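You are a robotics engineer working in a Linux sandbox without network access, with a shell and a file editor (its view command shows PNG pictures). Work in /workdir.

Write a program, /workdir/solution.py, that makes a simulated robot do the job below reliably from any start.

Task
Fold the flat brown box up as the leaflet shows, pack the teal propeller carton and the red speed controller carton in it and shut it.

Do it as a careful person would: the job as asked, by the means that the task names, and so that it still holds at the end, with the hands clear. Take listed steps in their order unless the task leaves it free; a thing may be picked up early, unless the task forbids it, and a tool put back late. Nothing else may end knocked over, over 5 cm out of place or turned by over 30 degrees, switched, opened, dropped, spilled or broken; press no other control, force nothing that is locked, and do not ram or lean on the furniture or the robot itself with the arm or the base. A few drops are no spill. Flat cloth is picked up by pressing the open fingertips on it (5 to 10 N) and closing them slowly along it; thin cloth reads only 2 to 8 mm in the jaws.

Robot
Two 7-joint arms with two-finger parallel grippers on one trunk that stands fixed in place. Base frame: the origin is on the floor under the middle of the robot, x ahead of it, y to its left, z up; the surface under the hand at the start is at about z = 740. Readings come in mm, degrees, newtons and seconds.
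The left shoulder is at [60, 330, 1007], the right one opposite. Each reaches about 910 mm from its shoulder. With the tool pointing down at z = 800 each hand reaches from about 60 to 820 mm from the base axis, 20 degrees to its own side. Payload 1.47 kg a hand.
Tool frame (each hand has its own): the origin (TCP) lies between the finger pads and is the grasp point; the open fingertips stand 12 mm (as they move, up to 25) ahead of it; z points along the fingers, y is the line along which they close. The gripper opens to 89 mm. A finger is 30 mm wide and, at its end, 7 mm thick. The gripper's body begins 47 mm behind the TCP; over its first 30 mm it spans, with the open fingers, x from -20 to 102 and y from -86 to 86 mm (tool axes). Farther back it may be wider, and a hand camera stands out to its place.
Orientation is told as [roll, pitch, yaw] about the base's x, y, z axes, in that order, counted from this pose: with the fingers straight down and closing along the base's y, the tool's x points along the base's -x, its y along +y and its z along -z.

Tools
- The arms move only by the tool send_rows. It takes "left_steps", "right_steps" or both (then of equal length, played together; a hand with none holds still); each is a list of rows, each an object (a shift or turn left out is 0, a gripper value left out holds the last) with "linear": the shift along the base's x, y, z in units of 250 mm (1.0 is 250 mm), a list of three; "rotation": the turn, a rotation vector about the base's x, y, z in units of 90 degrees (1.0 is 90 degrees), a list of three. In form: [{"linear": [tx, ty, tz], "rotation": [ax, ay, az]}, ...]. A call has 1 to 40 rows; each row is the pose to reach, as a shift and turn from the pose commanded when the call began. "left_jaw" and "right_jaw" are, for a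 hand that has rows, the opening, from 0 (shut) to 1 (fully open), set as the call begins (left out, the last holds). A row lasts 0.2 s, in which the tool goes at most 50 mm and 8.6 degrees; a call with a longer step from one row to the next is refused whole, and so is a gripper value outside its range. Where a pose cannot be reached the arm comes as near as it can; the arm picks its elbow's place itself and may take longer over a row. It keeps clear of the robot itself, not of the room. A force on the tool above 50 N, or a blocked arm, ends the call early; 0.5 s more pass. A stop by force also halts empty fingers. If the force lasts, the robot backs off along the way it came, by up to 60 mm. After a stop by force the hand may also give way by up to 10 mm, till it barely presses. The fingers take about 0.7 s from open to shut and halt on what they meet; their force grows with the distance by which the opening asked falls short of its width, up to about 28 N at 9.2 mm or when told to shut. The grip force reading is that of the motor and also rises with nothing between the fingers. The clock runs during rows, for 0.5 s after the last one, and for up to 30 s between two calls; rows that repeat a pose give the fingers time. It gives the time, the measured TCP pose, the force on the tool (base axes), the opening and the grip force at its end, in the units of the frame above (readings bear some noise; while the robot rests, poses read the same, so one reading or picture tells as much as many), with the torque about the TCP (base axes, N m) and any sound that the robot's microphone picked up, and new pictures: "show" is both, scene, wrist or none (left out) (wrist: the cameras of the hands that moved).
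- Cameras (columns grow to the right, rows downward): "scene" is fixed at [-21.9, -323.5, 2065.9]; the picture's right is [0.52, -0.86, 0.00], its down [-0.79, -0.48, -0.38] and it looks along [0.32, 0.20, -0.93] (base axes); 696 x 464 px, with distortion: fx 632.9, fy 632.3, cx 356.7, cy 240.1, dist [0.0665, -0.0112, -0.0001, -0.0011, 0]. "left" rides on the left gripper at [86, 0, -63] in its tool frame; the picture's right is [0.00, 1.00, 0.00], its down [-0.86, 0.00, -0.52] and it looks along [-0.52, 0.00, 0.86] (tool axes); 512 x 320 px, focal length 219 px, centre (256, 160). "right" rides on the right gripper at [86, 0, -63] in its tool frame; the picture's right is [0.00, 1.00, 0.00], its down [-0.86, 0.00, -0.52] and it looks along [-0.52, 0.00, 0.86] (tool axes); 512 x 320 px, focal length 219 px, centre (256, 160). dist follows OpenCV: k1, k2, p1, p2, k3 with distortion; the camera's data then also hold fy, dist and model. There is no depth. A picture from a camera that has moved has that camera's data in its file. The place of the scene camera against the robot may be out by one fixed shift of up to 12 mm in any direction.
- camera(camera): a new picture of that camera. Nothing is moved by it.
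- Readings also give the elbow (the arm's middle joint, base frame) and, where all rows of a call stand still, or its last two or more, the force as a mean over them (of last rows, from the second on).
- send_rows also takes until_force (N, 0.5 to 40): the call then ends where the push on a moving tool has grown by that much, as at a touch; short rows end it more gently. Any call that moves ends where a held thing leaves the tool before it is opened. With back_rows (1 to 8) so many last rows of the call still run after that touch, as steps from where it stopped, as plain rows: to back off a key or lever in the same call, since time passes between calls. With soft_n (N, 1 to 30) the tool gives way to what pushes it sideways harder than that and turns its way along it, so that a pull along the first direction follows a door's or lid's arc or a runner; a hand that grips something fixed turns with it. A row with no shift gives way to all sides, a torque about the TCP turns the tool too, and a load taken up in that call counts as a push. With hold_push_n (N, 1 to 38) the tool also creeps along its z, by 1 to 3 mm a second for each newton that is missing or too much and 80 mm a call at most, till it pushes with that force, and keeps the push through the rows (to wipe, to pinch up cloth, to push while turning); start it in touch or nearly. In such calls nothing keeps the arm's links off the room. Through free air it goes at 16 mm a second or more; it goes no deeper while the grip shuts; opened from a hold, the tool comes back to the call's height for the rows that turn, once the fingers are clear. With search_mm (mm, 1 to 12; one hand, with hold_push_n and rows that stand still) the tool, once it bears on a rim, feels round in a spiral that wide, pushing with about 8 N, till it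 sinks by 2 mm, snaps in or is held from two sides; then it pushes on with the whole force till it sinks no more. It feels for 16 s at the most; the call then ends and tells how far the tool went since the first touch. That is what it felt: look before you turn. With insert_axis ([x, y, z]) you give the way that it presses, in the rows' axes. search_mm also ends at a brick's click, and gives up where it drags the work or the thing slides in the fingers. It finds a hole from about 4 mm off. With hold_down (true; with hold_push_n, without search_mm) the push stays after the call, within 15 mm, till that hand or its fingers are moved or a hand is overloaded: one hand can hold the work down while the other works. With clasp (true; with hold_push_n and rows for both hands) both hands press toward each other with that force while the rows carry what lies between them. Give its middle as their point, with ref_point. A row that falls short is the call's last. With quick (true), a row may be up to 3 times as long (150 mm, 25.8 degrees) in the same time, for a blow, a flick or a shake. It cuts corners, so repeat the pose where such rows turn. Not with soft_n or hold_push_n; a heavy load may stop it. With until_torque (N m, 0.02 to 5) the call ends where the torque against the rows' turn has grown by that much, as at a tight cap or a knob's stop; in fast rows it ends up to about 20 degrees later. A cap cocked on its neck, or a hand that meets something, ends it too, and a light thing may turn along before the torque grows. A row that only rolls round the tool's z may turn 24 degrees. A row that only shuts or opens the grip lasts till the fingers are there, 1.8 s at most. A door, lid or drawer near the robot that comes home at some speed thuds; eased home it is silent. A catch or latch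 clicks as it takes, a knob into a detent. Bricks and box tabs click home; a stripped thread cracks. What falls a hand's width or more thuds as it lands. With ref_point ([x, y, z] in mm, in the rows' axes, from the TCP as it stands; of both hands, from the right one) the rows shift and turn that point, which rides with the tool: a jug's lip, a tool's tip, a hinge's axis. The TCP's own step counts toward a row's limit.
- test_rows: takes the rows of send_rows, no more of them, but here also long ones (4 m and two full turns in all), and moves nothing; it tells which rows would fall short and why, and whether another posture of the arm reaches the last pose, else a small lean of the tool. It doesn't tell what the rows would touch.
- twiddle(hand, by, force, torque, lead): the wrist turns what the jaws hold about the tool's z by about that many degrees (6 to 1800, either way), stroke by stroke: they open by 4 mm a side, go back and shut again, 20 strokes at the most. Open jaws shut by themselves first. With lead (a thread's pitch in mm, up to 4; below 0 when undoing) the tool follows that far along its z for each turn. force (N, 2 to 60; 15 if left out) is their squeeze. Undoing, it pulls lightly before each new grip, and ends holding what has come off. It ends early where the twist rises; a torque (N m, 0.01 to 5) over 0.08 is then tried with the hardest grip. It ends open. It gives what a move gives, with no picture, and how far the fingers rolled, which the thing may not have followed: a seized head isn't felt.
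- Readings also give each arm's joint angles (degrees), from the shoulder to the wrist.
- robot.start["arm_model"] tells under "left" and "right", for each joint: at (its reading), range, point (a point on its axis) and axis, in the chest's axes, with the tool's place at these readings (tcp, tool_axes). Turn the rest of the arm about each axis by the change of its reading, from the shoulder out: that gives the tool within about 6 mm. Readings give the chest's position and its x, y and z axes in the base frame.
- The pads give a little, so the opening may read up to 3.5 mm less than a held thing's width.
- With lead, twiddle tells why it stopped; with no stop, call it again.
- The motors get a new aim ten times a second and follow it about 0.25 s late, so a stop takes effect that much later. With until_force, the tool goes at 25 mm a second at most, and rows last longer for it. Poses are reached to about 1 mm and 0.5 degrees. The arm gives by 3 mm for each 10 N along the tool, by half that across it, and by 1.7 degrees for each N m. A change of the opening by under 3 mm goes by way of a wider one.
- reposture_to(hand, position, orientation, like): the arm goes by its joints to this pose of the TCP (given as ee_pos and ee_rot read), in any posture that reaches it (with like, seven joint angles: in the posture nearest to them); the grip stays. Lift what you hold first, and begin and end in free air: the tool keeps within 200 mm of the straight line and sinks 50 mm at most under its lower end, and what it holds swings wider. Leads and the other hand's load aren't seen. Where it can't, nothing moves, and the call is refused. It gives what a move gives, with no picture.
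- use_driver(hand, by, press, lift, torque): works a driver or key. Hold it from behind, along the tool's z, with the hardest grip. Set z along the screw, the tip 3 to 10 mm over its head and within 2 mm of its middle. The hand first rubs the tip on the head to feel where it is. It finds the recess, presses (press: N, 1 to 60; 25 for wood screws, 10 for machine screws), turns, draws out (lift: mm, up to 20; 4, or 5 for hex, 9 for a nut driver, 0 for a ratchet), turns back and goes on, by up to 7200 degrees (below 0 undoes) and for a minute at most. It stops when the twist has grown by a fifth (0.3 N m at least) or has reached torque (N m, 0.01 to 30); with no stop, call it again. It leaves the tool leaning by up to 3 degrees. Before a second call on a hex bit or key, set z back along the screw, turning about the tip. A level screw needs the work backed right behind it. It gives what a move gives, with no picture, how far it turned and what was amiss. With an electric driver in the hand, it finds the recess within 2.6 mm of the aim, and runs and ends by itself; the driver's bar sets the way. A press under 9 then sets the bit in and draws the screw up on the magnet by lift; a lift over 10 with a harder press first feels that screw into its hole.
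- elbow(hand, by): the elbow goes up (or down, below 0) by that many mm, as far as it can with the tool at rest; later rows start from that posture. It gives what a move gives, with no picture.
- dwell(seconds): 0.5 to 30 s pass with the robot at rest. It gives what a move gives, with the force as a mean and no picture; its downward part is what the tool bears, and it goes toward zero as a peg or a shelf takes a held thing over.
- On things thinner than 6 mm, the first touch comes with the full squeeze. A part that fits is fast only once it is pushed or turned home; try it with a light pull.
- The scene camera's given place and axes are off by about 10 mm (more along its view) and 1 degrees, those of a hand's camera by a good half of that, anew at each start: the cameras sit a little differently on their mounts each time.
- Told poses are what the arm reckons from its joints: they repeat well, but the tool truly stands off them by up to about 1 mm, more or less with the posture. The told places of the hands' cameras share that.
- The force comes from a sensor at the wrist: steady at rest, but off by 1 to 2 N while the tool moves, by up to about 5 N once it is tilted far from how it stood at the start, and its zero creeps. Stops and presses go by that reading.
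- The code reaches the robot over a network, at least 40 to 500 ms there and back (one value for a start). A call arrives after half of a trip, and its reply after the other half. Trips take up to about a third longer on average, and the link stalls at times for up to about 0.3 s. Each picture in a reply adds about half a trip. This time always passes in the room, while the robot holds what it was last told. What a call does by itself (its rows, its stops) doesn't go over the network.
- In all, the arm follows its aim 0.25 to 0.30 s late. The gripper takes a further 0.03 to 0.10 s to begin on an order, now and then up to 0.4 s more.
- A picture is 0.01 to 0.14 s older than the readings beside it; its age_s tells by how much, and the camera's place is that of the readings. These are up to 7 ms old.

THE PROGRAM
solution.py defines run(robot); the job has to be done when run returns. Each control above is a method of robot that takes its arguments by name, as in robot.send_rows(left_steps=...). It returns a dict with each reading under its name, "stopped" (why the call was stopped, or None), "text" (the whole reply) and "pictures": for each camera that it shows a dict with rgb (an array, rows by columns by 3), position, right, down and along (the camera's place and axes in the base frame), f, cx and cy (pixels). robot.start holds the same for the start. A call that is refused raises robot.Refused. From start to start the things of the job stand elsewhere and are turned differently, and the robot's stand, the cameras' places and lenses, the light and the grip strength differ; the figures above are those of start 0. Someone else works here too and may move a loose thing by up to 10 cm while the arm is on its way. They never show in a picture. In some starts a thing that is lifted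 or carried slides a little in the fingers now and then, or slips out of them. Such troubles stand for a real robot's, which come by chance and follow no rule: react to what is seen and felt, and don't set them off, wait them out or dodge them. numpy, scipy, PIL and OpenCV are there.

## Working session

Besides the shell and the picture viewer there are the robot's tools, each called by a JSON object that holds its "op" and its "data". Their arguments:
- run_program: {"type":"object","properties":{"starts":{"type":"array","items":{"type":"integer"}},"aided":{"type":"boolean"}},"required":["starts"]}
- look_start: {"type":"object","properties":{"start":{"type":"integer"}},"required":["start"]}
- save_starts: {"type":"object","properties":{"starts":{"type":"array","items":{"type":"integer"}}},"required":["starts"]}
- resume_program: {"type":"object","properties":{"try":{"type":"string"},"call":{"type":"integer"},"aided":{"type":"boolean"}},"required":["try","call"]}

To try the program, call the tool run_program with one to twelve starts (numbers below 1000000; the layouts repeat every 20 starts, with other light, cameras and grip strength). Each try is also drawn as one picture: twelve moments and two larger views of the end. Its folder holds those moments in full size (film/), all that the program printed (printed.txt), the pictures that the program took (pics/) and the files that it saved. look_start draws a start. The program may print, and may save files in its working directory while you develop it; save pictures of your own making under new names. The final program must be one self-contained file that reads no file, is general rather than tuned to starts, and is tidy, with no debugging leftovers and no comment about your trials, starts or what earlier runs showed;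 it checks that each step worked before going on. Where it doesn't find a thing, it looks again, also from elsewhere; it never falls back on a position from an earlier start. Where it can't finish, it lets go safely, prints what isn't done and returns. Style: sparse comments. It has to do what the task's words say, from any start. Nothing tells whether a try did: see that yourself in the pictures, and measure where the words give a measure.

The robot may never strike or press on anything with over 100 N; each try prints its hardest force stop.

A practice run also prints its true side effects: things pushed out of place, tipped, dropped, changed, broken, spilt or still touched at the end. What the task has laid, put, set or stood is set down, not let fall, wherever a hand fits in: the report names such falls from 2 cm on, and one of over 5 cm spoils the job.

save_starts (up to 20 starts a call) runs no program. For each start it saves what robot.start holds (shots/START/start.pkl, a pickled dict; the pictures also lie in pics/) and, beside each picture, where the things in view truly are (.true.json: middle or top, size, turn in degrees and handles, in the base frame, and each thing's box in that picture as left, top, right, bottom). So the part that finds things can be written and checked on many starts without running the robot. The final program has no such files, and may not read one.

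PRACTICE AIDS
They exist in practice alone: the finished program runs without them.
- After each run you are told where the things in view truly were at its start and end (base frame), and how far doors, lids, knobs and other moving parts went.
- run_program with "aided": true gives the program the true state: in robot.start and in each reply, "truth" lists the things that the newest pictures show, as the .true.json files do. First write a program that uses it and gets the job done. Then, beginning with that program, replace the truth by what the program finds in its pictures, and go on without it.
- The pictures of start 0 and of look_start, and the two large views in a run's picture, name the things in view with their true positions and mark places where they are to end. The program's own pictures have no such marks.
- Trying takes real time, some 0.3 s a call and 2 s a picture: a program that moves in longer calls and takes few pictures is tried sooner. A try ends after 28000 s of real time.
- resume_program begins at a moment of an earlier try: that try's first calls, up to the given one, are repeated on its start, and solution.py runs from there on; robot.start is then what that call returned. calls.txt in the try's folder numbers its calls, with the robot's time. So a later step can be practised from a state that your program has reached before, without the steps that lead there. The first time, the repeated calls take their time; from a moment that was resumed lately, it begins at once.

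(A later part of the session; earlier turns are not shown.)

{"op": "run_program", "data": {"starts": [20,24,30,34,28,55], "aided": true}}

```text
start 20: the program ran to its end; ended at 853 s after 458 calls; force stops 1, the hardest at 50 N; side effects: none; picture: runs/058_start20/film.png
truly, at the start (base frame, mm): flat brown box middle [351.0, 137.0, 741.0], turned 180.0 degrees; teal propeller carton middle [636.0, -337.0, 750.0], turned -108.0 degrees; flat brown box inside top [351.0, 136.0, 743.0], turned 180.0 degrees; red speed controller carton middle [369.0, -232.0, 750.0], turned 106.0 degrees; flat brown box back wall middle [350.0, 36.0, 741.0], turned to -0.0 degrees (shut 90.0, open 0.0); flat brown box left side middle [462.0, 136.0, 741.0], turned to 0.0 degrees (shut 90.0, open 0.0); flat brown box left back ear middle [461.0, 36.0, 741.0], turned to 0.0 degrees (shut 90.0, open 0.0); flat brown box lid flap middle [348.0, -151.0, 741.0], turned to 0.0 degrees (shut 90.0, open 0.0); flat brown box front wall middle [352.0, 239.0, 741.0], turned to -0.0 degrees (shut 90.0, open 0.0); flat brown box right side middle [240.0, 138.0, 741.0], turned to -0.0 degrees (shut 90.0, open 0.0); flat brown box right back ear middle [239.0, 38.0, 741.0], turned to 0.0 degrees (shut 90.0, open 0.0); flat brown box left front ear middle [463.0, 239.0, 741.0], turned to -0.0 degrees (shut 90.0, open 0.0); flat brown box wall top middle [352.0, 266.0, 741.0], turned to -0.0 degrees (shut 90.0, open 0.0); flat brown box left lid wing middle [450.0, -64.0, 741.0], turned to 0.0 degrees (shut 90.0, open 0.0); flat brown box lid middle [349.0, -60.0, 741.0], turned to 0.0 degrees (shut 90.0, open 0.0); flat brown box inner wall middle [352.0, 294.0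, 741.0], turned to 0.0 degrees (shut 90.0, open 0.0)
truly, at the end (base frame, mm): flat brown box middle [391.0, 170.0, 741.0], turned -180.0 degrees; flat brown box inside top [391.0, 168.0, 743.0], turned -180.0 degrees; flat brown box back wall middle [391.0, 92.0, 766.0], turned to 87.4 degrees (shut 90.0, open 0.0); flat brown box right back ear middle [332.0, 96.0, 766.0], turned to 89.7 degrees (shut 90.0, open 0.0); flat brown box left back ear middle [450.0, 97.0, 766.0], turned to 89.6 degrees (shut 90.0, open 0.0); flat brown box lid middle [391.0, 163.0, 791.0], turned to 92.0 degrees (shut 90.0, open 0.0); flat brown box right lid wing middle [309.0, 166.0, 772.0], turned to 90.3 degrees (shut 90.0, open 0.0); flat brown box left lid wing middle [472.0, 166.0, 773.0], turned to 93.6 degrees (shut 90.0, open 0.0); flat brown box right side middle [304.0, 169.0, 766.0], turned to 89.1 degrees (shut 90.0, open 0.0); flat brown box left side middle [478.0, 170.0, 766.0], turned to 89.1 degrees (shut 90.0, open 0.0); flat brown box wall top middle [390.0, 243.0, 791.0], turned to 78.3 degrees (shut 90.0, open 0.0); flat brown box left front ear middle [448.0, 243.0, 766.0], turned to 89.6 degrees (shut 90.0, open 0.0); flat brown box front wall middle [390.0, 247.0, 766.0], turned to 89.5 degrees (shut 90.0, open 0.0); flat brown box inner wall middle [390.0, 240.0, 768.0], turned to 100.7 degrees (shut 90.0, open 0.0); flat brown box lid flap middle [390.0, 235.0, 772.0], turned to 87.6 degrees (shut 90.0, open 0.0); flat brown box right front ear middle [333.0, 243.0, 766.0], turned to 89.6 degrees (shut 90.0, open 0.0)
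truly, parts that move: flat brown box back wall turns from 90 (shut) to 0 (open) degrees: -0 at the start, -0 to 90.6 on the way, 87.4 at the end; flat brown box left side turns from 90 (shut) to 0 (open) degrees: 0 at the start, 0 to 160.2 on the way, 89.1 at the end; flat brown box left back ear turns from 90 (shut) to 0 (open) degrees: 0 at the start, -75.3 to 172.1 on the way, 89.6 at the end; flat brown box lid flap turns from 90 (shut) to 0 (open) degrees: 0 at the start, -1.1 to 133.8 on the way, 87.6 at the end; flat brown box front wall turns from 90 (shut) to 0 (open) degrees: -0 at the start, -0.1 to 91.6 on the way, 89.5 at the end; flat brown box right side turns from 90 (shut) to 0 (open) degrees: -0 at the start, -0.1 to 160.5 on the way, 89.1 at the end; flat brown box right back ear turns from 90 (shut) to 0 (open) degrees: 0 at the start, -76.3 to 172.1 on the way, 89.7 at the end; flat brown box left front ear turns from 90 (shut) to 0 (open) degrees: -0 at the start, -75.3 to 172.1 on the way, 89.6 at the end

start 24: the program ran to its end; ended at 284 s after 158 calls; force stops 2, the hardest at 50 N; side effects: none; picture: runs/058_start24/film.png
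truly, at the start (base frame, mm): flat brown box middle [411.0, 163.0, 741.0], turned 7.0 degrees; teal propeller carton middle [511.0, -212.0, 750.0], turned -48.0 degrees; flat brown box inside top [411.0, 165.0, 743.0], turned 7.0 degrees; red speed controller carton middle [391.0, -289.0, 750.0], turned 107.0 degrees; flat brown box back wall middle [400.0, 264.0, 741.0], turned to -0.0 degrees (shut 90.0, open 0.0); flat brown box right back ear middle [510.0, 276.0, 741.0], turned to 0.0 degrees (shut 90.0, open 0.0); flat brown box right side middle [522.0, 176.0, 741.0], turned to 0.0 degrees (shut 90.0, open 0.0); flat brown box lid middle [389.0, 359.0, 741.0], turned to 0.0 degrees (shut 90.0, open 0.0); flat brown box right lid wing middle [488.0, 374.0, 741.0], turned to 0.0 degrees (shut 90.0, open 0.0); flat brown box front wall middle [423.0, 63.0, 741.0], turned to -0.0 degrees (shut 90.0, open 0.0); flat brown box right front ear middle [533.0, 74.0, 741.0], turned to -0.0 degrees (shut 90.0, open 0.0); flat brown box left back ear middle [289.0, 251.0, 741.0], turned to 0.0 degrees (shut 90.0, open 0.0); flat brown box left side middle [301.0, 150.0, 741.0], turned to 0.0 degrees (shut 90.0, open 0.0); flat brown box wall top middle [426.0, 35.0, 741.0], turned to -0.0 degrees (shut 90.0, open 0.0); flat brown box left lid wing middle [288.0, 351.0, 741.0], turned to 0.0 degrees (shut 90.0, open 0.0); flat brown box inner wall middle [429.0, 8.0, 741.0], turned to -0.0 degrees (shut 90.0, open 0.0)
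truly, at the end (base frame, mm): flat brown box middle [427.0, 95.0, 742.0], turned -1.0 degrees; flat brown box inside top [427.0, 97.0, 743.0], turned -1.0 degrees; red speed controller carton middle [391.0, -289.0, 750.0], turned 107.0 degrees; flat brown box left side middle [316.0, 98.0, 742.0], turned to 1.0 degrees (shut 90.0, open 0.0); flat brown box right side middle [517.0, 93.0, 766.0], turned to 81.0 degrees (shut 90.0, open 0.0); flat brown box left back ear middle [318.0, 198.0, 742.0], turned to 0.1 degrees (shut 90.0, open 0.0); flat brown box left front ear middle [313.0, -5.0, 742.0], turned to 0.1 degrees (shut 90.0, open 0.0); flat brown box front wall middle [424.0, -6.0, 742.0], turned to 0.0 degrees (shut 90.0, open 0.0); flat brown box right front ear middle [527.0, -7.0, 764.0], turned to -24.7 degrees (shut 90.0, open 0.0); flat brown box wall top middle [424.0, -34.0, 742.0], turned to -0.0 degrees (shut 90.0, open 0.0); flat brown box right back ear middle [530.0, 191.0, 764.0], turned to -24.8 degrees (shut 90.0, open 0.0); flat brown box back wall middle [429.0, 196.0, 741.0], turned to -0.0 degrees (shut 90.0, open 0.0); flat brown box inner wall middle [423.0, -61.0, 742.0], turned to -0.0 degrees (shut 90.0, open 0.0); flat brown box left lid wing middle [330.0, 298.0, 742.0], turned to -0.0 degrees (shut 90.0, open 0.0); flat brown box lid middle [431.0, 292.0, 742.0], turned to 0.0 degrees (shut 90.0, open 0.0); flat brown box right lid wing middle [532.0, 293.0, 742.0], turned to 0.0 degrees (shut 90.0, open 0.0)
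truly, parts that move: flat brown box back wall turns from 90 (shut) to 0 (open) degrees: -0 at the start, -0 to 0.1 on the way, -0 at the end; flat brown box right back ear turns from 90 (shut) to 0 (open) degrees: 0 at the start, -40.3 to 0 on the way, -24.8 at the end; flat brown box right side turns from 90 (shut) to 0 (open) degrees: 0 at the start, 0 to 150.5 on the way, 81 at the end; flat brown box lid turns from 90 (shut) to 0 (open) degrees: 0 at the start, -0.1 to 0 on the way, 0 at the end; flat brown box right lid wing turns from 90 (shut) to 0 (open) degrees: 0 at the start, 0 to 0 on the way, 0 at the end; flat brown box front wall turns from 90 (shut) to 0 (open) degrees: -0 at the start, -0 to -0 on the way, 0 at the end; flat brown box right front ear turns from 90 (shut) to 0 (open) degrees: -0 at the start, -40.4 to -0 on the way, -24.7 at the end; flat brown box left back ear turns from 90 (shut) to 0 (open) degrees: 0 at the start, 0 to 0.1 on the way, 0.1 at the end

start 30: the program ran to its end; ended at 808 s after 453 calls; force stops 0; side effects: none; picture: runs/058_start30/film.png
truly, at the start (base frame, mm): flat brown box middle [530.0, 288.0, 742.0], turned -13.0 degrees; teal propeller carton middle [407.0, -48.0, 750.0], turned -139.0 degrees; flat brown box inside top [530.0, 290.0, 743.0], turned -13.0 degrees; red speed controller carton middle [522.0, -82.0, 750.0], turned 107.0 degrees; flat brown box left side middle [422.0, 313.0, 742.0], turned to 0.0 degrees (shut 90.0, open 0.0); flat brown box left back ear middle [445.0, 411.0, 741.0], turned to 0.0 degrees (shut 90.0, open 0.0); flat brown box left front ear middle [399.0, 213.0, 742.0], turned to -0.0 degrees (shut 90.0, open 0.0); flat brown box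 inner wall middle [495.0, 136.0, 742.0], turned to 0.0 degrees (shut 90.0, open 0.0); flat brown box back wall middle [553.0, 387.0, 742.0], turned to 0.1 degrees (shut 90.0, open 0.0); flat brown box wall top middle [501.0, 162.0, 742.0], turned to 0.0 degrees (shut 90.0, open 0.0); flat brown box front wall middle [507.0, 190.0, 742.0], turned to -0.0 degrees (shut 90.0, open 0.0); flat brown box left lid wing middle [477.0, 506.0, 742.0], turned to -0.0 degrees (shut 90.0, open 0.0); flat brown box lid middle [574.0, 481.0, 742.0], turned to 0.2 degrees (shut 90.0, open 0.0); flat brown box right front ear middle [615.0, 164.0, 742.0], turned to -0.0 degrees (shut 90.0, open 0.0); flat brown box right side middle [638.0, 263.0, 742.0], turned to 0.0 degrees (shut 90.0, open 0.0); flat brown box right back ear middle [661.0, 362.0, 741.0], turned to 0.0 degrees (shut 90.0, open 0.0)
truly, at the end (base frame, mm): flat brown box middle [504.0, 92.0, 741.0], turned -1.0 degrees; flat brown box back wall middle [505.0, 169.0, 766.0], turned to 87.4 degrees (shut 90.0, open 0.0); flat brown box lid middle [504.0, 99.0, 791.0], turned to 91.9 degrees (shut 90.0, open 0.0); flat brown box left side middle [417.0, 93.0, 766.0], turned to 89.2 degrees (shut 90.0, open 0.0); flat brown box right side middle [591.0, 91.0, 766.0], turned to 89.2 degrees (shut 90.0, open 0.0); flat brown box wall top middle [504.0, 18.0, 791.0], turned to 79.7 degrees (shut 90.0, open 0.0); flat brown box lid flap middle [504.0, 27.0, 772.0], turned to 87.6 degrees (shut 90.0, open 0.0); flat brown box inner wall middle [504.0, 22.0, 768.0], turned to 99.3 degrees (shut 90.0, open 0.0); flat brown box front wall middle [504.0, 15.0, 766.0], turned to 89.5 degrees (shut 90.0, open 0.0); box leaflet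 middle [844.0, 206.0, 873.0], turned -74.0 degrees
truly, parts that move: flat brown box left side turns from 90 (shut) to 0 (open) degrees: 0 at the start, 0 to 152 on the way, 89.2 at the end; flat brown box left back ear turns from 90 (shut) to 0 (open) degrees: 0 at the start, -45.7 to 172.1 on the way, 89.9 at the end; flat brown box left front ear turns from 90 (shut) to 0 (open) degrees: -0 at the start, -45.7 to 172.1 on the way, 89.6 at the end; flat brown box inner wall turns from 90 (shut) to 0 (open) degrees: 0 at the start, 0 to 124.7 on the way, 99.3 at the end; flat brown box back wall turns from 90 (shut) to 0 (open) degrees: 0.1 at the start, 0 to 90.6 on the way, 87.4 at the end; flat brown box wall top turns from 90 (shut) to 0 (open) degrees: 0 at the start, 0 to 80.9 on the way, 79.7 at the end; flat brown box front wall turns from 90 (shut) to 0 (open) degrees: -0 at the start, -0.2 to 91 on the way, 89.5 at the end; flat brown box left lid wing turns from 90 (shut) to 0 (open) degrees: -0 at the start, -0 to 171.2 on the way, 93 at the end

start 34: the program ran to its end; ended at 526 s after 339 calls; force stops 1, the hardest at 50 N; side effects: none; picture: runs/058_start34/film.png
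truly, at the start (base frame, mm): flat brown box middle [394.0, 178.0, 741.0], turned 24.0 degrees; teal propeller carton middle [321.0, -86.0, 750.0], turned -62.0 degrees; flat brown box inside top [393.0, 180.0, 743.0], turned 24.0 degrees; red speed controller carton middle [534.0, -105.0, 750.0], turned -101.0 degrees; box leaflet middle [686.0, 23.0, 873.0], turned -93.0 degrees; flat brown box inner wall middle [459.0, 35.0, 741.0], turned to -0.0 degrees (shut 90.0, open 0.0); flat brown box back wall middle [352.0, 270.0, 741.0], turned to -0.0 degrees (shut 90.0, open 0.0); flat brown box right side middle [495.0, 224.0, 741.0], turned to -0.0 degrees (shut 90.0, open 0.0); flat brown box wall top middle [447.0, 60.0, 741.0], turned to -0.0 degrees (shut 90.0, open 0.0); flat brown box right back ear middle [454.0, 315.0, 741.0], turned to 0.0 degrees (shut 90.0, open 0.0); flat brown box front wall middle [436.0, 86.0, 741.0], turned to -0.0 degrees (shut 90.0, open 0.0); flat brown box left side middle [293.0, 132.0, 741.0], turned to 0.0 degrees (shut 90.0, open 0.0); flat brown box right front ear middle [537.0, 130.0, 741.0], turned to -0.0 degrees (shut 90.0, open 0.0); flat brown box left back ear middle [251.0, 224.0, 741.0], turned to 0.0 degrees (shut 90.0, open 0.0); flat brown box left front ear middle [335.0, 39.0, 741.0], turned to -0.0 degrees (shut 90.0, open 0.0); flat brown box lid middle [313.0, 358.0, 741.0], turned to -0.0 degrees (shut 90.0, open 0.0)
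truly, at the end (base frame, mm): flat brown box middle [403.0, 58.0, 741.0], turned -2.0 degrees; teal propeller carton middle [381.0, -294.0, 750.0], turned -62.0 degrees; flat brown box inside top [403.0, 60.0, 743.0], turned -2.0 degrees; red speed controller carton middle [421.0, -175.0, 750.0], turned -100.0 degrees; flat brown box right front ear middle [460.0, -18.0, 768.0], turned to 88.4 degrees (shut 90.0, open 0.0); flat brown box left front ear middle [342.0, -14.0, 768.0], turned to 88.7 degrees (shut 90.0, open 0.0); flat brown box right back ear middle [466.0, 128.0, 768.0], turned to 93.7 degrees (shut 90.0, open 0.0); flat brown box right side middle [491.0, 56.0, 766.0], turned to 85.4 degrees (shut 90.0, open 0.0); flat brown box inner wall middle [399.0, -80.0, 779.0], turned to 52.2 degrees (shut 90.0, open 0.0); flat brown box left side middle [315.0, 60.0, 766.0], turned to 86.0 degrees (shut 90.0, open 0.0); flat brown box left back ear middle [344.0, 132.0, 768.0], turned to 92.3 degrees (shut 90.0, open 0.0); flat brown box front wall middle [400.0, -42.0, 748.0], turned to 14.2 degrees (shut 90.0, open 0.0); flat brown box wall top middle [399.0, -69.0, 755.0], turned to 6.2 degrees (shut 90.0, open 0.0); flat brown box back wall middle [406.0, 159.0, 742.0], turned to 0.0 degrees (shut 90.0, open 0.0); flat brown box lid middle [408.0, 255.0, 742.0], turned to -0.0 degrees (shut 90.0, open 0.0); flat brown box right lid wing middle [509.0, 256.0, 742.0], turned to -0.0 degrees (shut 90.0, open 0.0)
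truly, parts that move: flat brown box inner wall turns from 90 (shut) to 0 (open) degrees: -0 at the start, -0 to 119.5 on the way, 52.2 at the end; flat brown box back wall turns from 90 (shut) to 0 (open) degrees: -0 at the start, -0 to 0.7 on the way, 0 at the end; flat brown box right side turns from 90 (shut) to 0 (open) degrees: -0 at the start, -0 to 160 on the way, 85.4 at the end; flat brown box wall top turns from 90 (shut) to 0 (open) degrees: -0 at the start, -0 to 23.5 on the way, 6.2 at the end; flat brown box right back ear turns from 90 (shut) to 0 (open) degrees: 0 at the start, -74.2 to 172 on the way, 93.7 at the end; flat brown box front wall turns from 90 (shut) to 0 (open) degrees: -0 at the start, -0.2 to 91.4 on the way, 14.2 at the end; flat brown box left side turns from 90 (shut) to 0 (open) degrees: 0 at the start, 0 to 160.4 on the way, 86 at the end; flat brown box right front ear turns from 90 (shut) to 0 (open) degrees: -0 at the start, -74.2 to 172 on the way, 88.4 at the end

start 28: the program ran to its end; ended at 822 s after 413 calls; force stops 0; side effects: none; picture: runs/058_start28/film.png
truly, at the start (base frame, mm): flat brown box middle [485.0, 188.0, 741.0], turned -176.0 degrees; teal propeller carton middle [389.0, -320.0, 750.0], turned -37.0 degrees; flat brown box inside top [485.0, 186.0, 743.0], turned -176.0 degrees; red speed controller carton middle [493.0, -232.0, 750.0], turned 114.0 degrees; flat brown box right side middle [374.0, 181.0, 741.0], turned to 0.0 degrees (shut 90.0, open 0.0); flat brown box back wall middle [492.0, 87.0, 741.0], turned to -0.0 degrees (shut 90.0, open 0.0); flat brown box right back ear middle [381.0, 80.0, 741.0], turned to 0.0 degrees (shut 90.0, open 0.0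); flat brown box front wall middle [479.0, 289.0, 741.0], turned to -0.0 degrees (shut 90.0, open 0.0); flat brown box right front ear middle [368.0, 283.0, 741.0], turned to -0.0 degrees (shut 90.0, open 0.0); flat brown box left side middle [596.0, 195.0, 741.0], turned to 0.0 degrees (shut 90.0, open 0.0); flat brown box wall top middle [477.0, 317.0, 741.0], turned to -0.0 degrees (shut 90.0, open 0.0); flat brown box lid middle [498.0, -9.0, 741.0], turned to 0.0 degrees (shut 90.0, open 0.0); flat brown box left back ear middle [602.0, 95.0, 741.0], turned to 0.0 degrees (shut 90.0, open 0.0); flat brown box right lid wing middle [398.0, -19.0, 741.0], turned to 0.0 degrees (shut 90.0, open 0.0); flat brown box inner wall middle [475.0, 344.0, 741.0], turned to 0.0 degrees (shut 90.0, open 0.0); flat brown box lid flap middle [504.0, -100.0, 741.0], turned to 0.0 degrees (shut 90.0, open 0.0)
truly, at the end (base frame, mm): flat brown box middle [443.0, 189.0, 741.0], turned -179.0 degrees; flat brown box inside top [443.0, 187.0, 743.0], turned -179.0 degrees; flat brown box back wall middle [445.0, 111.0, 766.0], turned to 87.5 degrees (shut 90.0, open 0.0); flat brown box right back ear middle [385.0, 115.0, 766.0], turned to 90.4 degrees (shut 90.0, open 0.0); flat brown box left back ear middle [504.0, 117.0, 766.0], turned to 90.4 degrees (shut 90.0, open 0.0); flat brown box lid middle [443.0, 182.0, 791.0], turned to 92.0 degrees (shut 90.0, open 0.0); flat brown box wall top middle [442.0, 262.0, 791.0], turned to 78.7 degrees (shut 90.0, open 0.0); flat brown box right lid wing middle [361.0, 183.0, 772.0], turned to 90.2 degrees (shut 90.0, open 0.0); flat brown box left lid wing middle [524.0, 187.0, 773.0], turned to 93.7 degrees (shut 90.0, open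 0.0); flat brown box right side middle [356.0, 187.0, 766.0], turned to 89.1 degrees (shut 90.0, open 0.0); flat brown box left side middle [530.0, 191.0, 766.0], turned to 89.1 degrees (shut 90.0, open 0.0); flat brown box front wall middle [442.0, 266.0, 766.0], turned to 89.5 degrees (shut 90.0, open 0.0); flat brown box inner wall middle [442.0, 259.0, 768.0], turned to 100.3 degrees (shut 90.0, open 0.0); flat brown box lid flap middle [442.0, 254.0, 772.0], turned to 87.6 degrees (shut 90.0, open 0.0); flat brown box left front ear middle [499.0, 263.0, 766.0], turned to 89.6 degrees (shut 90.0, open 0.0); flat brown box right front ear middle [384.0, 261.0, 766.0], turned to 89.6 degrees (shut 90.0, open 0.0)
truly, parts that move: flat brown box right side turns from 90 (shut) to 0 (open) degrees: 0 at the start, 0 to 150 on the way, 89.1 at the end; flat brown box back wall turns from 90 (shut) to 0 (open) degrees: -0 at the start, -0 to 90.7 on the way, 87.5 at the end; flat brown box right back ear turns from 90 (shut) to 0 (open) degrees: 0 at the start, -35.8 to 172.1 on the way, 90.4 at the end; flat brown box front wall turns from 90 (shut) to 0 (open) degrees: -0 at the start, -0.2 to 93.3 on the way, 89.5 at the end; flat brown box right front ear turns from 90 (shut) to 0 (open) degrees: -0 at the start, -35.8 to 172 on the way, 89.6 at the end; flat brown box left side turns from 90 (shut) to 0 (open) degrees: 0 at the start, 0 to 160 on the way, 89.1 at the end; flat brown box wall top turns from 90 (shut) to 0 (open) degrees: -0 at the start, -0 to 80.8 on the way, 78.7 at the end; flat brown box lid turns from 90 (shut) to 0 (open) degrees: 0 at the start, -1.4 to 92 on the way, 92 at the end

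start 55: the program ran to its end; ended at 744 s after 420 calls; force stops 1, the hardest at 50 N; side effects: none; picture: runs/058_start55/film.png
truly, at the start (base frame, mm): flat brown box middle [523.0, 57.0, 741.0], turned 23.0 degrees; teal propeller carton middle [356.0, -222.0, 750.0], turned -46.0 degrees; flat brown box inside top [522.0, 59.0, 743.0], turned 23.0 degrees; red speed controller carton middle [522.0, -285.0, 750.0], turned 29.0 degrees; flat brown box back wall middle [483.0, 150.0, 741.0], turned to -0.0 degrees (shut 90.0, open 0.0); flat brown box left back ear middle [381.0, 106.0, 741.0], turned to 0.0 degrees (shut 90.0, open 0.0); flat brown box lid middle [445.0, 238.0, 741.0], turned to 0.0 degrees (shut 90.0, open 0.0); flat brown box left lid wing middle [351.0, 201.0, 741.0], turned to 0.0 degrees (shut 90.0, open 0.0); flat brown box left side middle [421.0, 13.0, 741.0], turned to 0.0 degrees (shut 90.0, open 0.0); flat brown box right back ear middle [585.0, 194.0, 741.0], turned to 0.0 degrees (shut 90.0, open 0.0); flat brown box right lid wing middle [536.0, 281.0, 741.0], turned to 0.0 degrees (shut 90.0, open 0.0); flat brown box lid flap middle [408.0, 322.0, 741.0], turned to 0.0 degrees (shut 90.0, open 0.0); flat brown box right side middle [625.0, 101.0, 741.0], turned to 0.0 degrees (shut 90.0, open 0.0); flat brown box left front ear middle [462.0, -81.0, 741.0], turned to -0.0 degrees (shut 90.0, open 0.0); flat brown box front wall middle [563.0, -36.0, 741.0], turned to -0.0 degrees (shut 90.0, open 0.0); flat brown box wall top middle [574.0, -61.0, 741.0], turned to -0.0 degrees (shut 90.0, open 0.0)
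truly, at the end (base frame, mm): flat brown box middle [448.0, 47.0, 741.0], turned -1.0 degrees; flat brown box inside top [448.0, 49.0, 743.0], turned -1.0 degrees; flat brown box back wall middle [449.0, 125.0, 766.0], turned to 87.4 degrees (shut 90.0, open 0.0); flat brown box lid middle [448.0, 54.0, 791.0], turned to 91.9 degrees (shut 90.0, open 0.0); flat brown box left lid wing middle [367.0, 52.0, 773.0], turned to 93.7 degrees (shut 90.0, open 0.0); flat brown box left side middle [361.0, 48.0, 766.0], turned to 89.1 degrees (shut 90.0, open 0.0); flat brown box right side middle [535.0, 46.0, 766.0], turned to 89.1 degrees (shut 90.0, open 0.0); flat brown box wall top middle [447.0, -26.0, 791.0], turned to 78.8 degrees (shut 90.0, open 0.0); flat brown box front wall middle [447.0, -30.0, 766.0], turned to 89.5 degrees (shut 90.0, open 0.0); flat brown box inner wall middle [447.0, -23.0, 768.0], turned to 100.2 degrees (shut 90.0, open 0.0); flat brown box lid flap middle [447.0, -18.0, 772.0], turned to 87.7 degrees (shut 90.0, open 0.0); box leaflet middle [822.0, 63.0, 873.0], turned -96.0 degrees
truly, parts that move: flat brown box back wall turns from 90 (shut) to 0 (open) degrees: -0 at the start, -0 to 90.6 on the way, 87.4 at the end; flat brown box left back ear turns from 90 (shut) to 0 (open) degrees: 0 at the start, -76.6 to 172.1 on the way, 89.9 at the end; flat brown box lid turns from 90 (shut) to 0 (open) degrees: 0 at the start, -1 to 91.9 on the way, 91.9 at the end; flat brown box left lid wing turns from 90 (shut) to 0 (open) degrees: 0 at the start, 0 to 172 on the way, 93.7 at the end; flat brown box left side turns from 90 (shut) to 0 (open) degrees: 0 at the start, 0 to 160.6 on the way, 89.1 at the end; flat brown box right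 back ear turns from 90 (shut) to 0 (open) degrees: 0 at the start, -74.2 to 172.1 on the way, 90 at the end; flat brown box right lid wing turns from 90 (shut) to 0 (open) degrees: 0 at the start, 0 to 172 on the way, 93.3 at the end; flat brown box lid flap turns from 90 (shut) to 0 (open) degrees: 0 at the start, -1.5 to 131 on the way, 87.7 at the end
```

```bash
cd /workdir; python3 sum.py 6 | grep -v '^  File\|^Traceback\|^<run'
```

```text
== 058_start20 178 lines
20s place r [385.         161.34212848 740.        ]  [149.8 303.1 269.0] F [-0.2 0.3 -0.2]  box [1.3 -1.9] 1 
457s rolled l ['click', 'click']  [0.1 -40.4 119.8] F [-0.5 -0.1 -0.6] top=79 box [0.5 -3.8] 0 
  ! 822s let_go [] stopped in row 3 (left hand): the force on the tool passed its limit at 50 N (the readings are from after the stop); the commanded pose is now the measured one
843s home l 1.6 stopped [-0.1 -63.8 53.6] F [-0.6 -0.4 1.2] sR=89 lid=92 flap=88 box [1.5 -4.1] 0 
845s free l  [0.0 -63.5 112.1] F [-0.7 -0.3 -0.5]  box [1.5 -4.1] 0 
The box is folded, packed and shut.
edge 213.81961451240085 [(58, '[366.3 -230.0]', '[516.3 275.0]'), (25, '[291.3 360.0]', '[516.3 635.0]'), (25, '[331.3 400.0]', '[516.3 635.0]')]
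{}{'view': -378}
   {'repost': 4, 'gripped': 3, 'down': 3, 'shoved': 2, 'hold': 6, 'preload': 6, 'swept': 5, 'ear': 4, 'wedge': 11, 'flap': 1}
== 058_start24 78 lines
18s place r [422.46011447  95.         740.        ]  [44.7 -336.7 269.6] F [0.0 0.1 -0.4]  box [-7.7 3.2] 1 
  ! 235s pry [] stopped in row 2 (right hand): the force on the tool passed its limit at 50 N (the readings are from after the stop); the commanded pose is now the measured one
  ! 273s pry [] stopped in row 3 (right hand): the force on the tool passed its limit at 50 N (the readings are from after the stop); the commanded pose is now the measured one
Stopped: a side could not be folded up. Not done: raise the sides, turn the ears in, raise and lock the front wall, raise the back wall, fold the lid's wings and flap, pack the cartons, shut the lid.
edge 268.39493386470554 [(58, '[349.1 -240.0]', '[514.1 275.0]'), (25, '[304.1 360.0]', '[514.1 635.0]'), (25, '[344.1 400.0]', '[514.1 635.0]')]
{}{}
   {'repost': 3, 'shoved': 2, 'hold': 2, 'preload': 3, 'swept': 3}
== 058_start28 165 lines
   see 3 l flat teal 40.0 [385.2 -316.5] 0.79 err [-3.8 3.5 0.7]
21s place r [440.44597931 192.17480052 740.        ]  [-14.1 361.9 269.1] F [0.9 0.3 -0.5]  box [-3.4 4.0] 1 
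426s rolled l ['click', 'click']  [-0.5 -40.2 120.2] F [-0.1 1.1 0.1]  box [0.1 -1.9] 0 
811s home l 1.5 stopped [-0.5 -63.6 53.5] F [0.3 0.7 1.2] sL=89 lid=92 flap=88 box [0.2 0.2] 0 
813s free l  [-0.7 -63.2 112.3] F [0.4 0.9 -0.2]  box [0.2 0.2] 0 
The box is folded, packed and shut.
edge 269.1318227103341 [(58, '[406.3 -170.0]', '[521.3 350.0]'), (25, '[301.3 475.0]', '[521.3 635.0]')]
{'stand_by': 604}{}
   {'repost': 2, 'shoved': 1, 'hold': 6, 'preload': 6, 'swept': 5, 'ear': 4, 'wedge': 11, 'flap': 1, 'gripped': 2, 'down': 2}
== 058_start30 180 lines
18s place r [489.94233593  95.         740.        ]  [94.3 -445.0 269.2] F [0.2 0.1 0.7]  box [-2.0 2.2] 0 
438s rolled r ['click', 'click']  [-0.6 -40.2 120.1] F [0.1 0.1 -0.3]  box [-0.3 -4.6] 0 
796s home r 1.3 stopped [0.7 -63.9 53.3] F [-0.1 -0.7 1.8] sL=89 lid=92 flap=88 box [1.5 1.1] -1 
797s free r  [-0.0 -64.5 112.0] F [0.1 -0.4 -0.1]  box [1.5 1.1] -1 
The box is folded, packed and shut.
edge 318.1318849083125 [(58, '[391.8 -20.0]', '[516.8 460.0]')]
{}{}
   {'repost': 3, 'gripped': 4, 'down': 4, 'shoved': 2, 'hold': 5, 'preload': 6, 'swept': 5, 'ear': 4, 'wedge': 16, 'flap': 1}
== 058_start34 166 lines
   see 4 l flat red 20.0 [546.8 -104.1] 0.98 err [12.8 0.9 0.5]
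20s place r [400.  95. 740.]  [-54.5 -357.1 269.6] F [0.0 -0.2 0.1]  box [-2.8 1.7] -1 
   see 5 r flat red 20.0 [547.7 -104.5] 0.97 err [13.7 0.5 -2.2]
  ! 391s roll [] stopped in row 3 (left hand): the force on the tool passed its limit at 50 N (the readings are from after the stop); the commanded pose is now the measured one
394s rolled r []  [-0.2 -41.5 117.0] F [0.2 -0.1 -0.2] sL=86 efR=88 fw=51 top=10 in=68 box [-0.6 -7.3] 0 
   see 33 r ears [405.0 115.2 -0.9] 12.1 [7.3 3.1] err [2.0 27.2 0.0]
408s topped r []  [0.5 -73.9 120.2] F [-0.2 -0.3 -0.1]  box [-1.6 -27.2] 0 
450s rolled r []  [1.1 -40.1 120.4] F [0.0 -0.2 -0.1] fw=17 in=53 box [-1.1 -57.2] -1 
   see 34 r ears [405.3 105.7 -1.7] 13.1 [7.8 2.4] err [1.1 47.7 -0.1]
463s topped r []  [0.7 -74.8 119.7] F [0.2 -0.4 0.0]  box [-0.9 -46.8] 0 
505s rolled r []  [1.1 -39.9 119.8] F [-0.1 0.1 0.0] fw=14 in=52 box [-0.9 -47.8] 0 
   see 35 r ears [405.6 105.8 -1.4] 13.8 [7.5 2.7] err [1.7 47.9 0.2]
519s topped r []  [1.3 -73.9 119.8] F [-0.1 -0.6 -0.4]  box [-1.4 -47.9] -1 
Stopped: the inner wall's tabs did not click into the base. Not done: raise and lock the front wall, raise the back wall, fold the lid's wings and flap, pack the cartons, shut the lid.
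edge 219.77675641243252 [(58, '[371.9 -235.0]', '[521.9 270.0]'), (25, '[291.9 470.0]', '[521.9 635.0]')]
{}{'pick': -346, 'make_room': -350, 'set_down': -354}
   {'repost': 2, 'gripped': 2, 'down': 2, 'shoved': 3, 'hold': 2, 'preload': 3, 'swept': 2, 'ear': 4, 'wedge': 37}
== 058_start55 169 lines
18s place r [440.04339761  53.85853106 740.        ]  [-116.9 -192.6 269.0] F [-0.4 0.1 0.1]  box [-0.2 3.5] -1 
383s rolled r ['click', 'click']  [0.1 -40.5 119.0] F [-0.3 0.1 -0.1]  box [-0.0 -4.4] -1 
732s home r 1.1 stopped [0.5 -63.8 53.1] F [-0.8 -0.7 1.5] lid=92 flap=88 box [0.2 1.2] 0 
734s free r  [0.1 -64.0 112.1] F [-0.1 -0.1 -0.4]  box [0.2 1.2] 0 
The box is folded, packed and shut.
edge 269.4502410611804 [(58, '[435.6 -220.0]', '[525.6 285.0]'), (25, '[290.6 455.0]', '[525.6 635.0]'), (25, '[325.6 495.0]', '[525.6 635.0]')]
{}{'view': -370, 'pick': -352}
   {'repost': 3, 'shoved': 2, 'hold': 5, 'preload': 6, 'swept': 5, 'ear': 4, 'wedge': 15, 'flap': 1, 'gripped': 2, 'down': 2}
```

```bash
cd /workdir && ls runs | tail -5 && wc -l src/*.py && cat sum.py
```

```text
058_start24
058_start28
058_start30
058_start34
058_start55
  148 src/00_base.py
   67 src/05_shape.py
  121 src/10_eyes.py
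  178 src/12_marks.py
  158 src/20_hands.py
  159 src/30_sight.py
  546 src/40_job.py
   83 src/dbg.py
   10 src/exp.py
   12 src/quiet.py
 1482 total
import sys,glob,re
n=int(sys.argv[1]); 
for d in sorted(glob.glob('/workdir/runs/*'))[-n:]:
    L=open(d+'/log.txt').read().split('\n'); print('==',d[14:],len(L),'lines'); cal=0; cnt={}
    for l in L:
        m=re.match(r'\d+s (\w+) ',l)
        if m: cnt[m.group(1)]=cnt.get(m.group(1),0)+1
        if l.startswith('   see'):
            nums=re.findall(r'\[([^\]]*)\]',l); e=re.search(r'err \[(.*)\]',l)
            carton='teal' in l or 'red' in l
            if not carton and len(nums[1].split())==6: 
                cal+=1; mis=float(l.split(']')[1].split()[0])
                if mis>0.5 or e and max(abs(float(x)) for x in e.group(1).split())>2.5: print(l[:130])
                continue
            if carton:
                if float(l.split(']')[1].split()[0])<0.8 or e and max(abs(float(x)) for x in e.group(1).split())>(5 if cal>1 else 12): print(l[:130])
                continue
            sup=[float(x) for x in nums[1].split()]
            bad=min(sup)<2.6
            if e:
                u,v,a=map(float,e.group(1).split()); lim=3.2 if cal>1 else 14
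                bad|=abs(u)>lim or abs(v)>lim+(2.5 if re.search(' (lid|wing|wings|open) ',l) else 0) or abs(a)>1.6
            if bad: print(l[:130])
        elif l.startswith('  !'): print(l[:420 if 'limit at' in l else 200])
        elif m and ('refused' in l or 'leant' in l or m.group(1) in ('place','home','free','rolled','topped','fly') or m.group(1)=='down' and abs(float(l.split()[4]))>3): print(l[:150])
        elif not m and l.strip() and not l.startswith('    '): print(l[:420 if 'limit at' in l else 200])
    print('  ',{k:v for k,v in cnt.items() if k in('shoved','hold','preload','swept','ear','wedge','flap','gripped','down','repost')})
```

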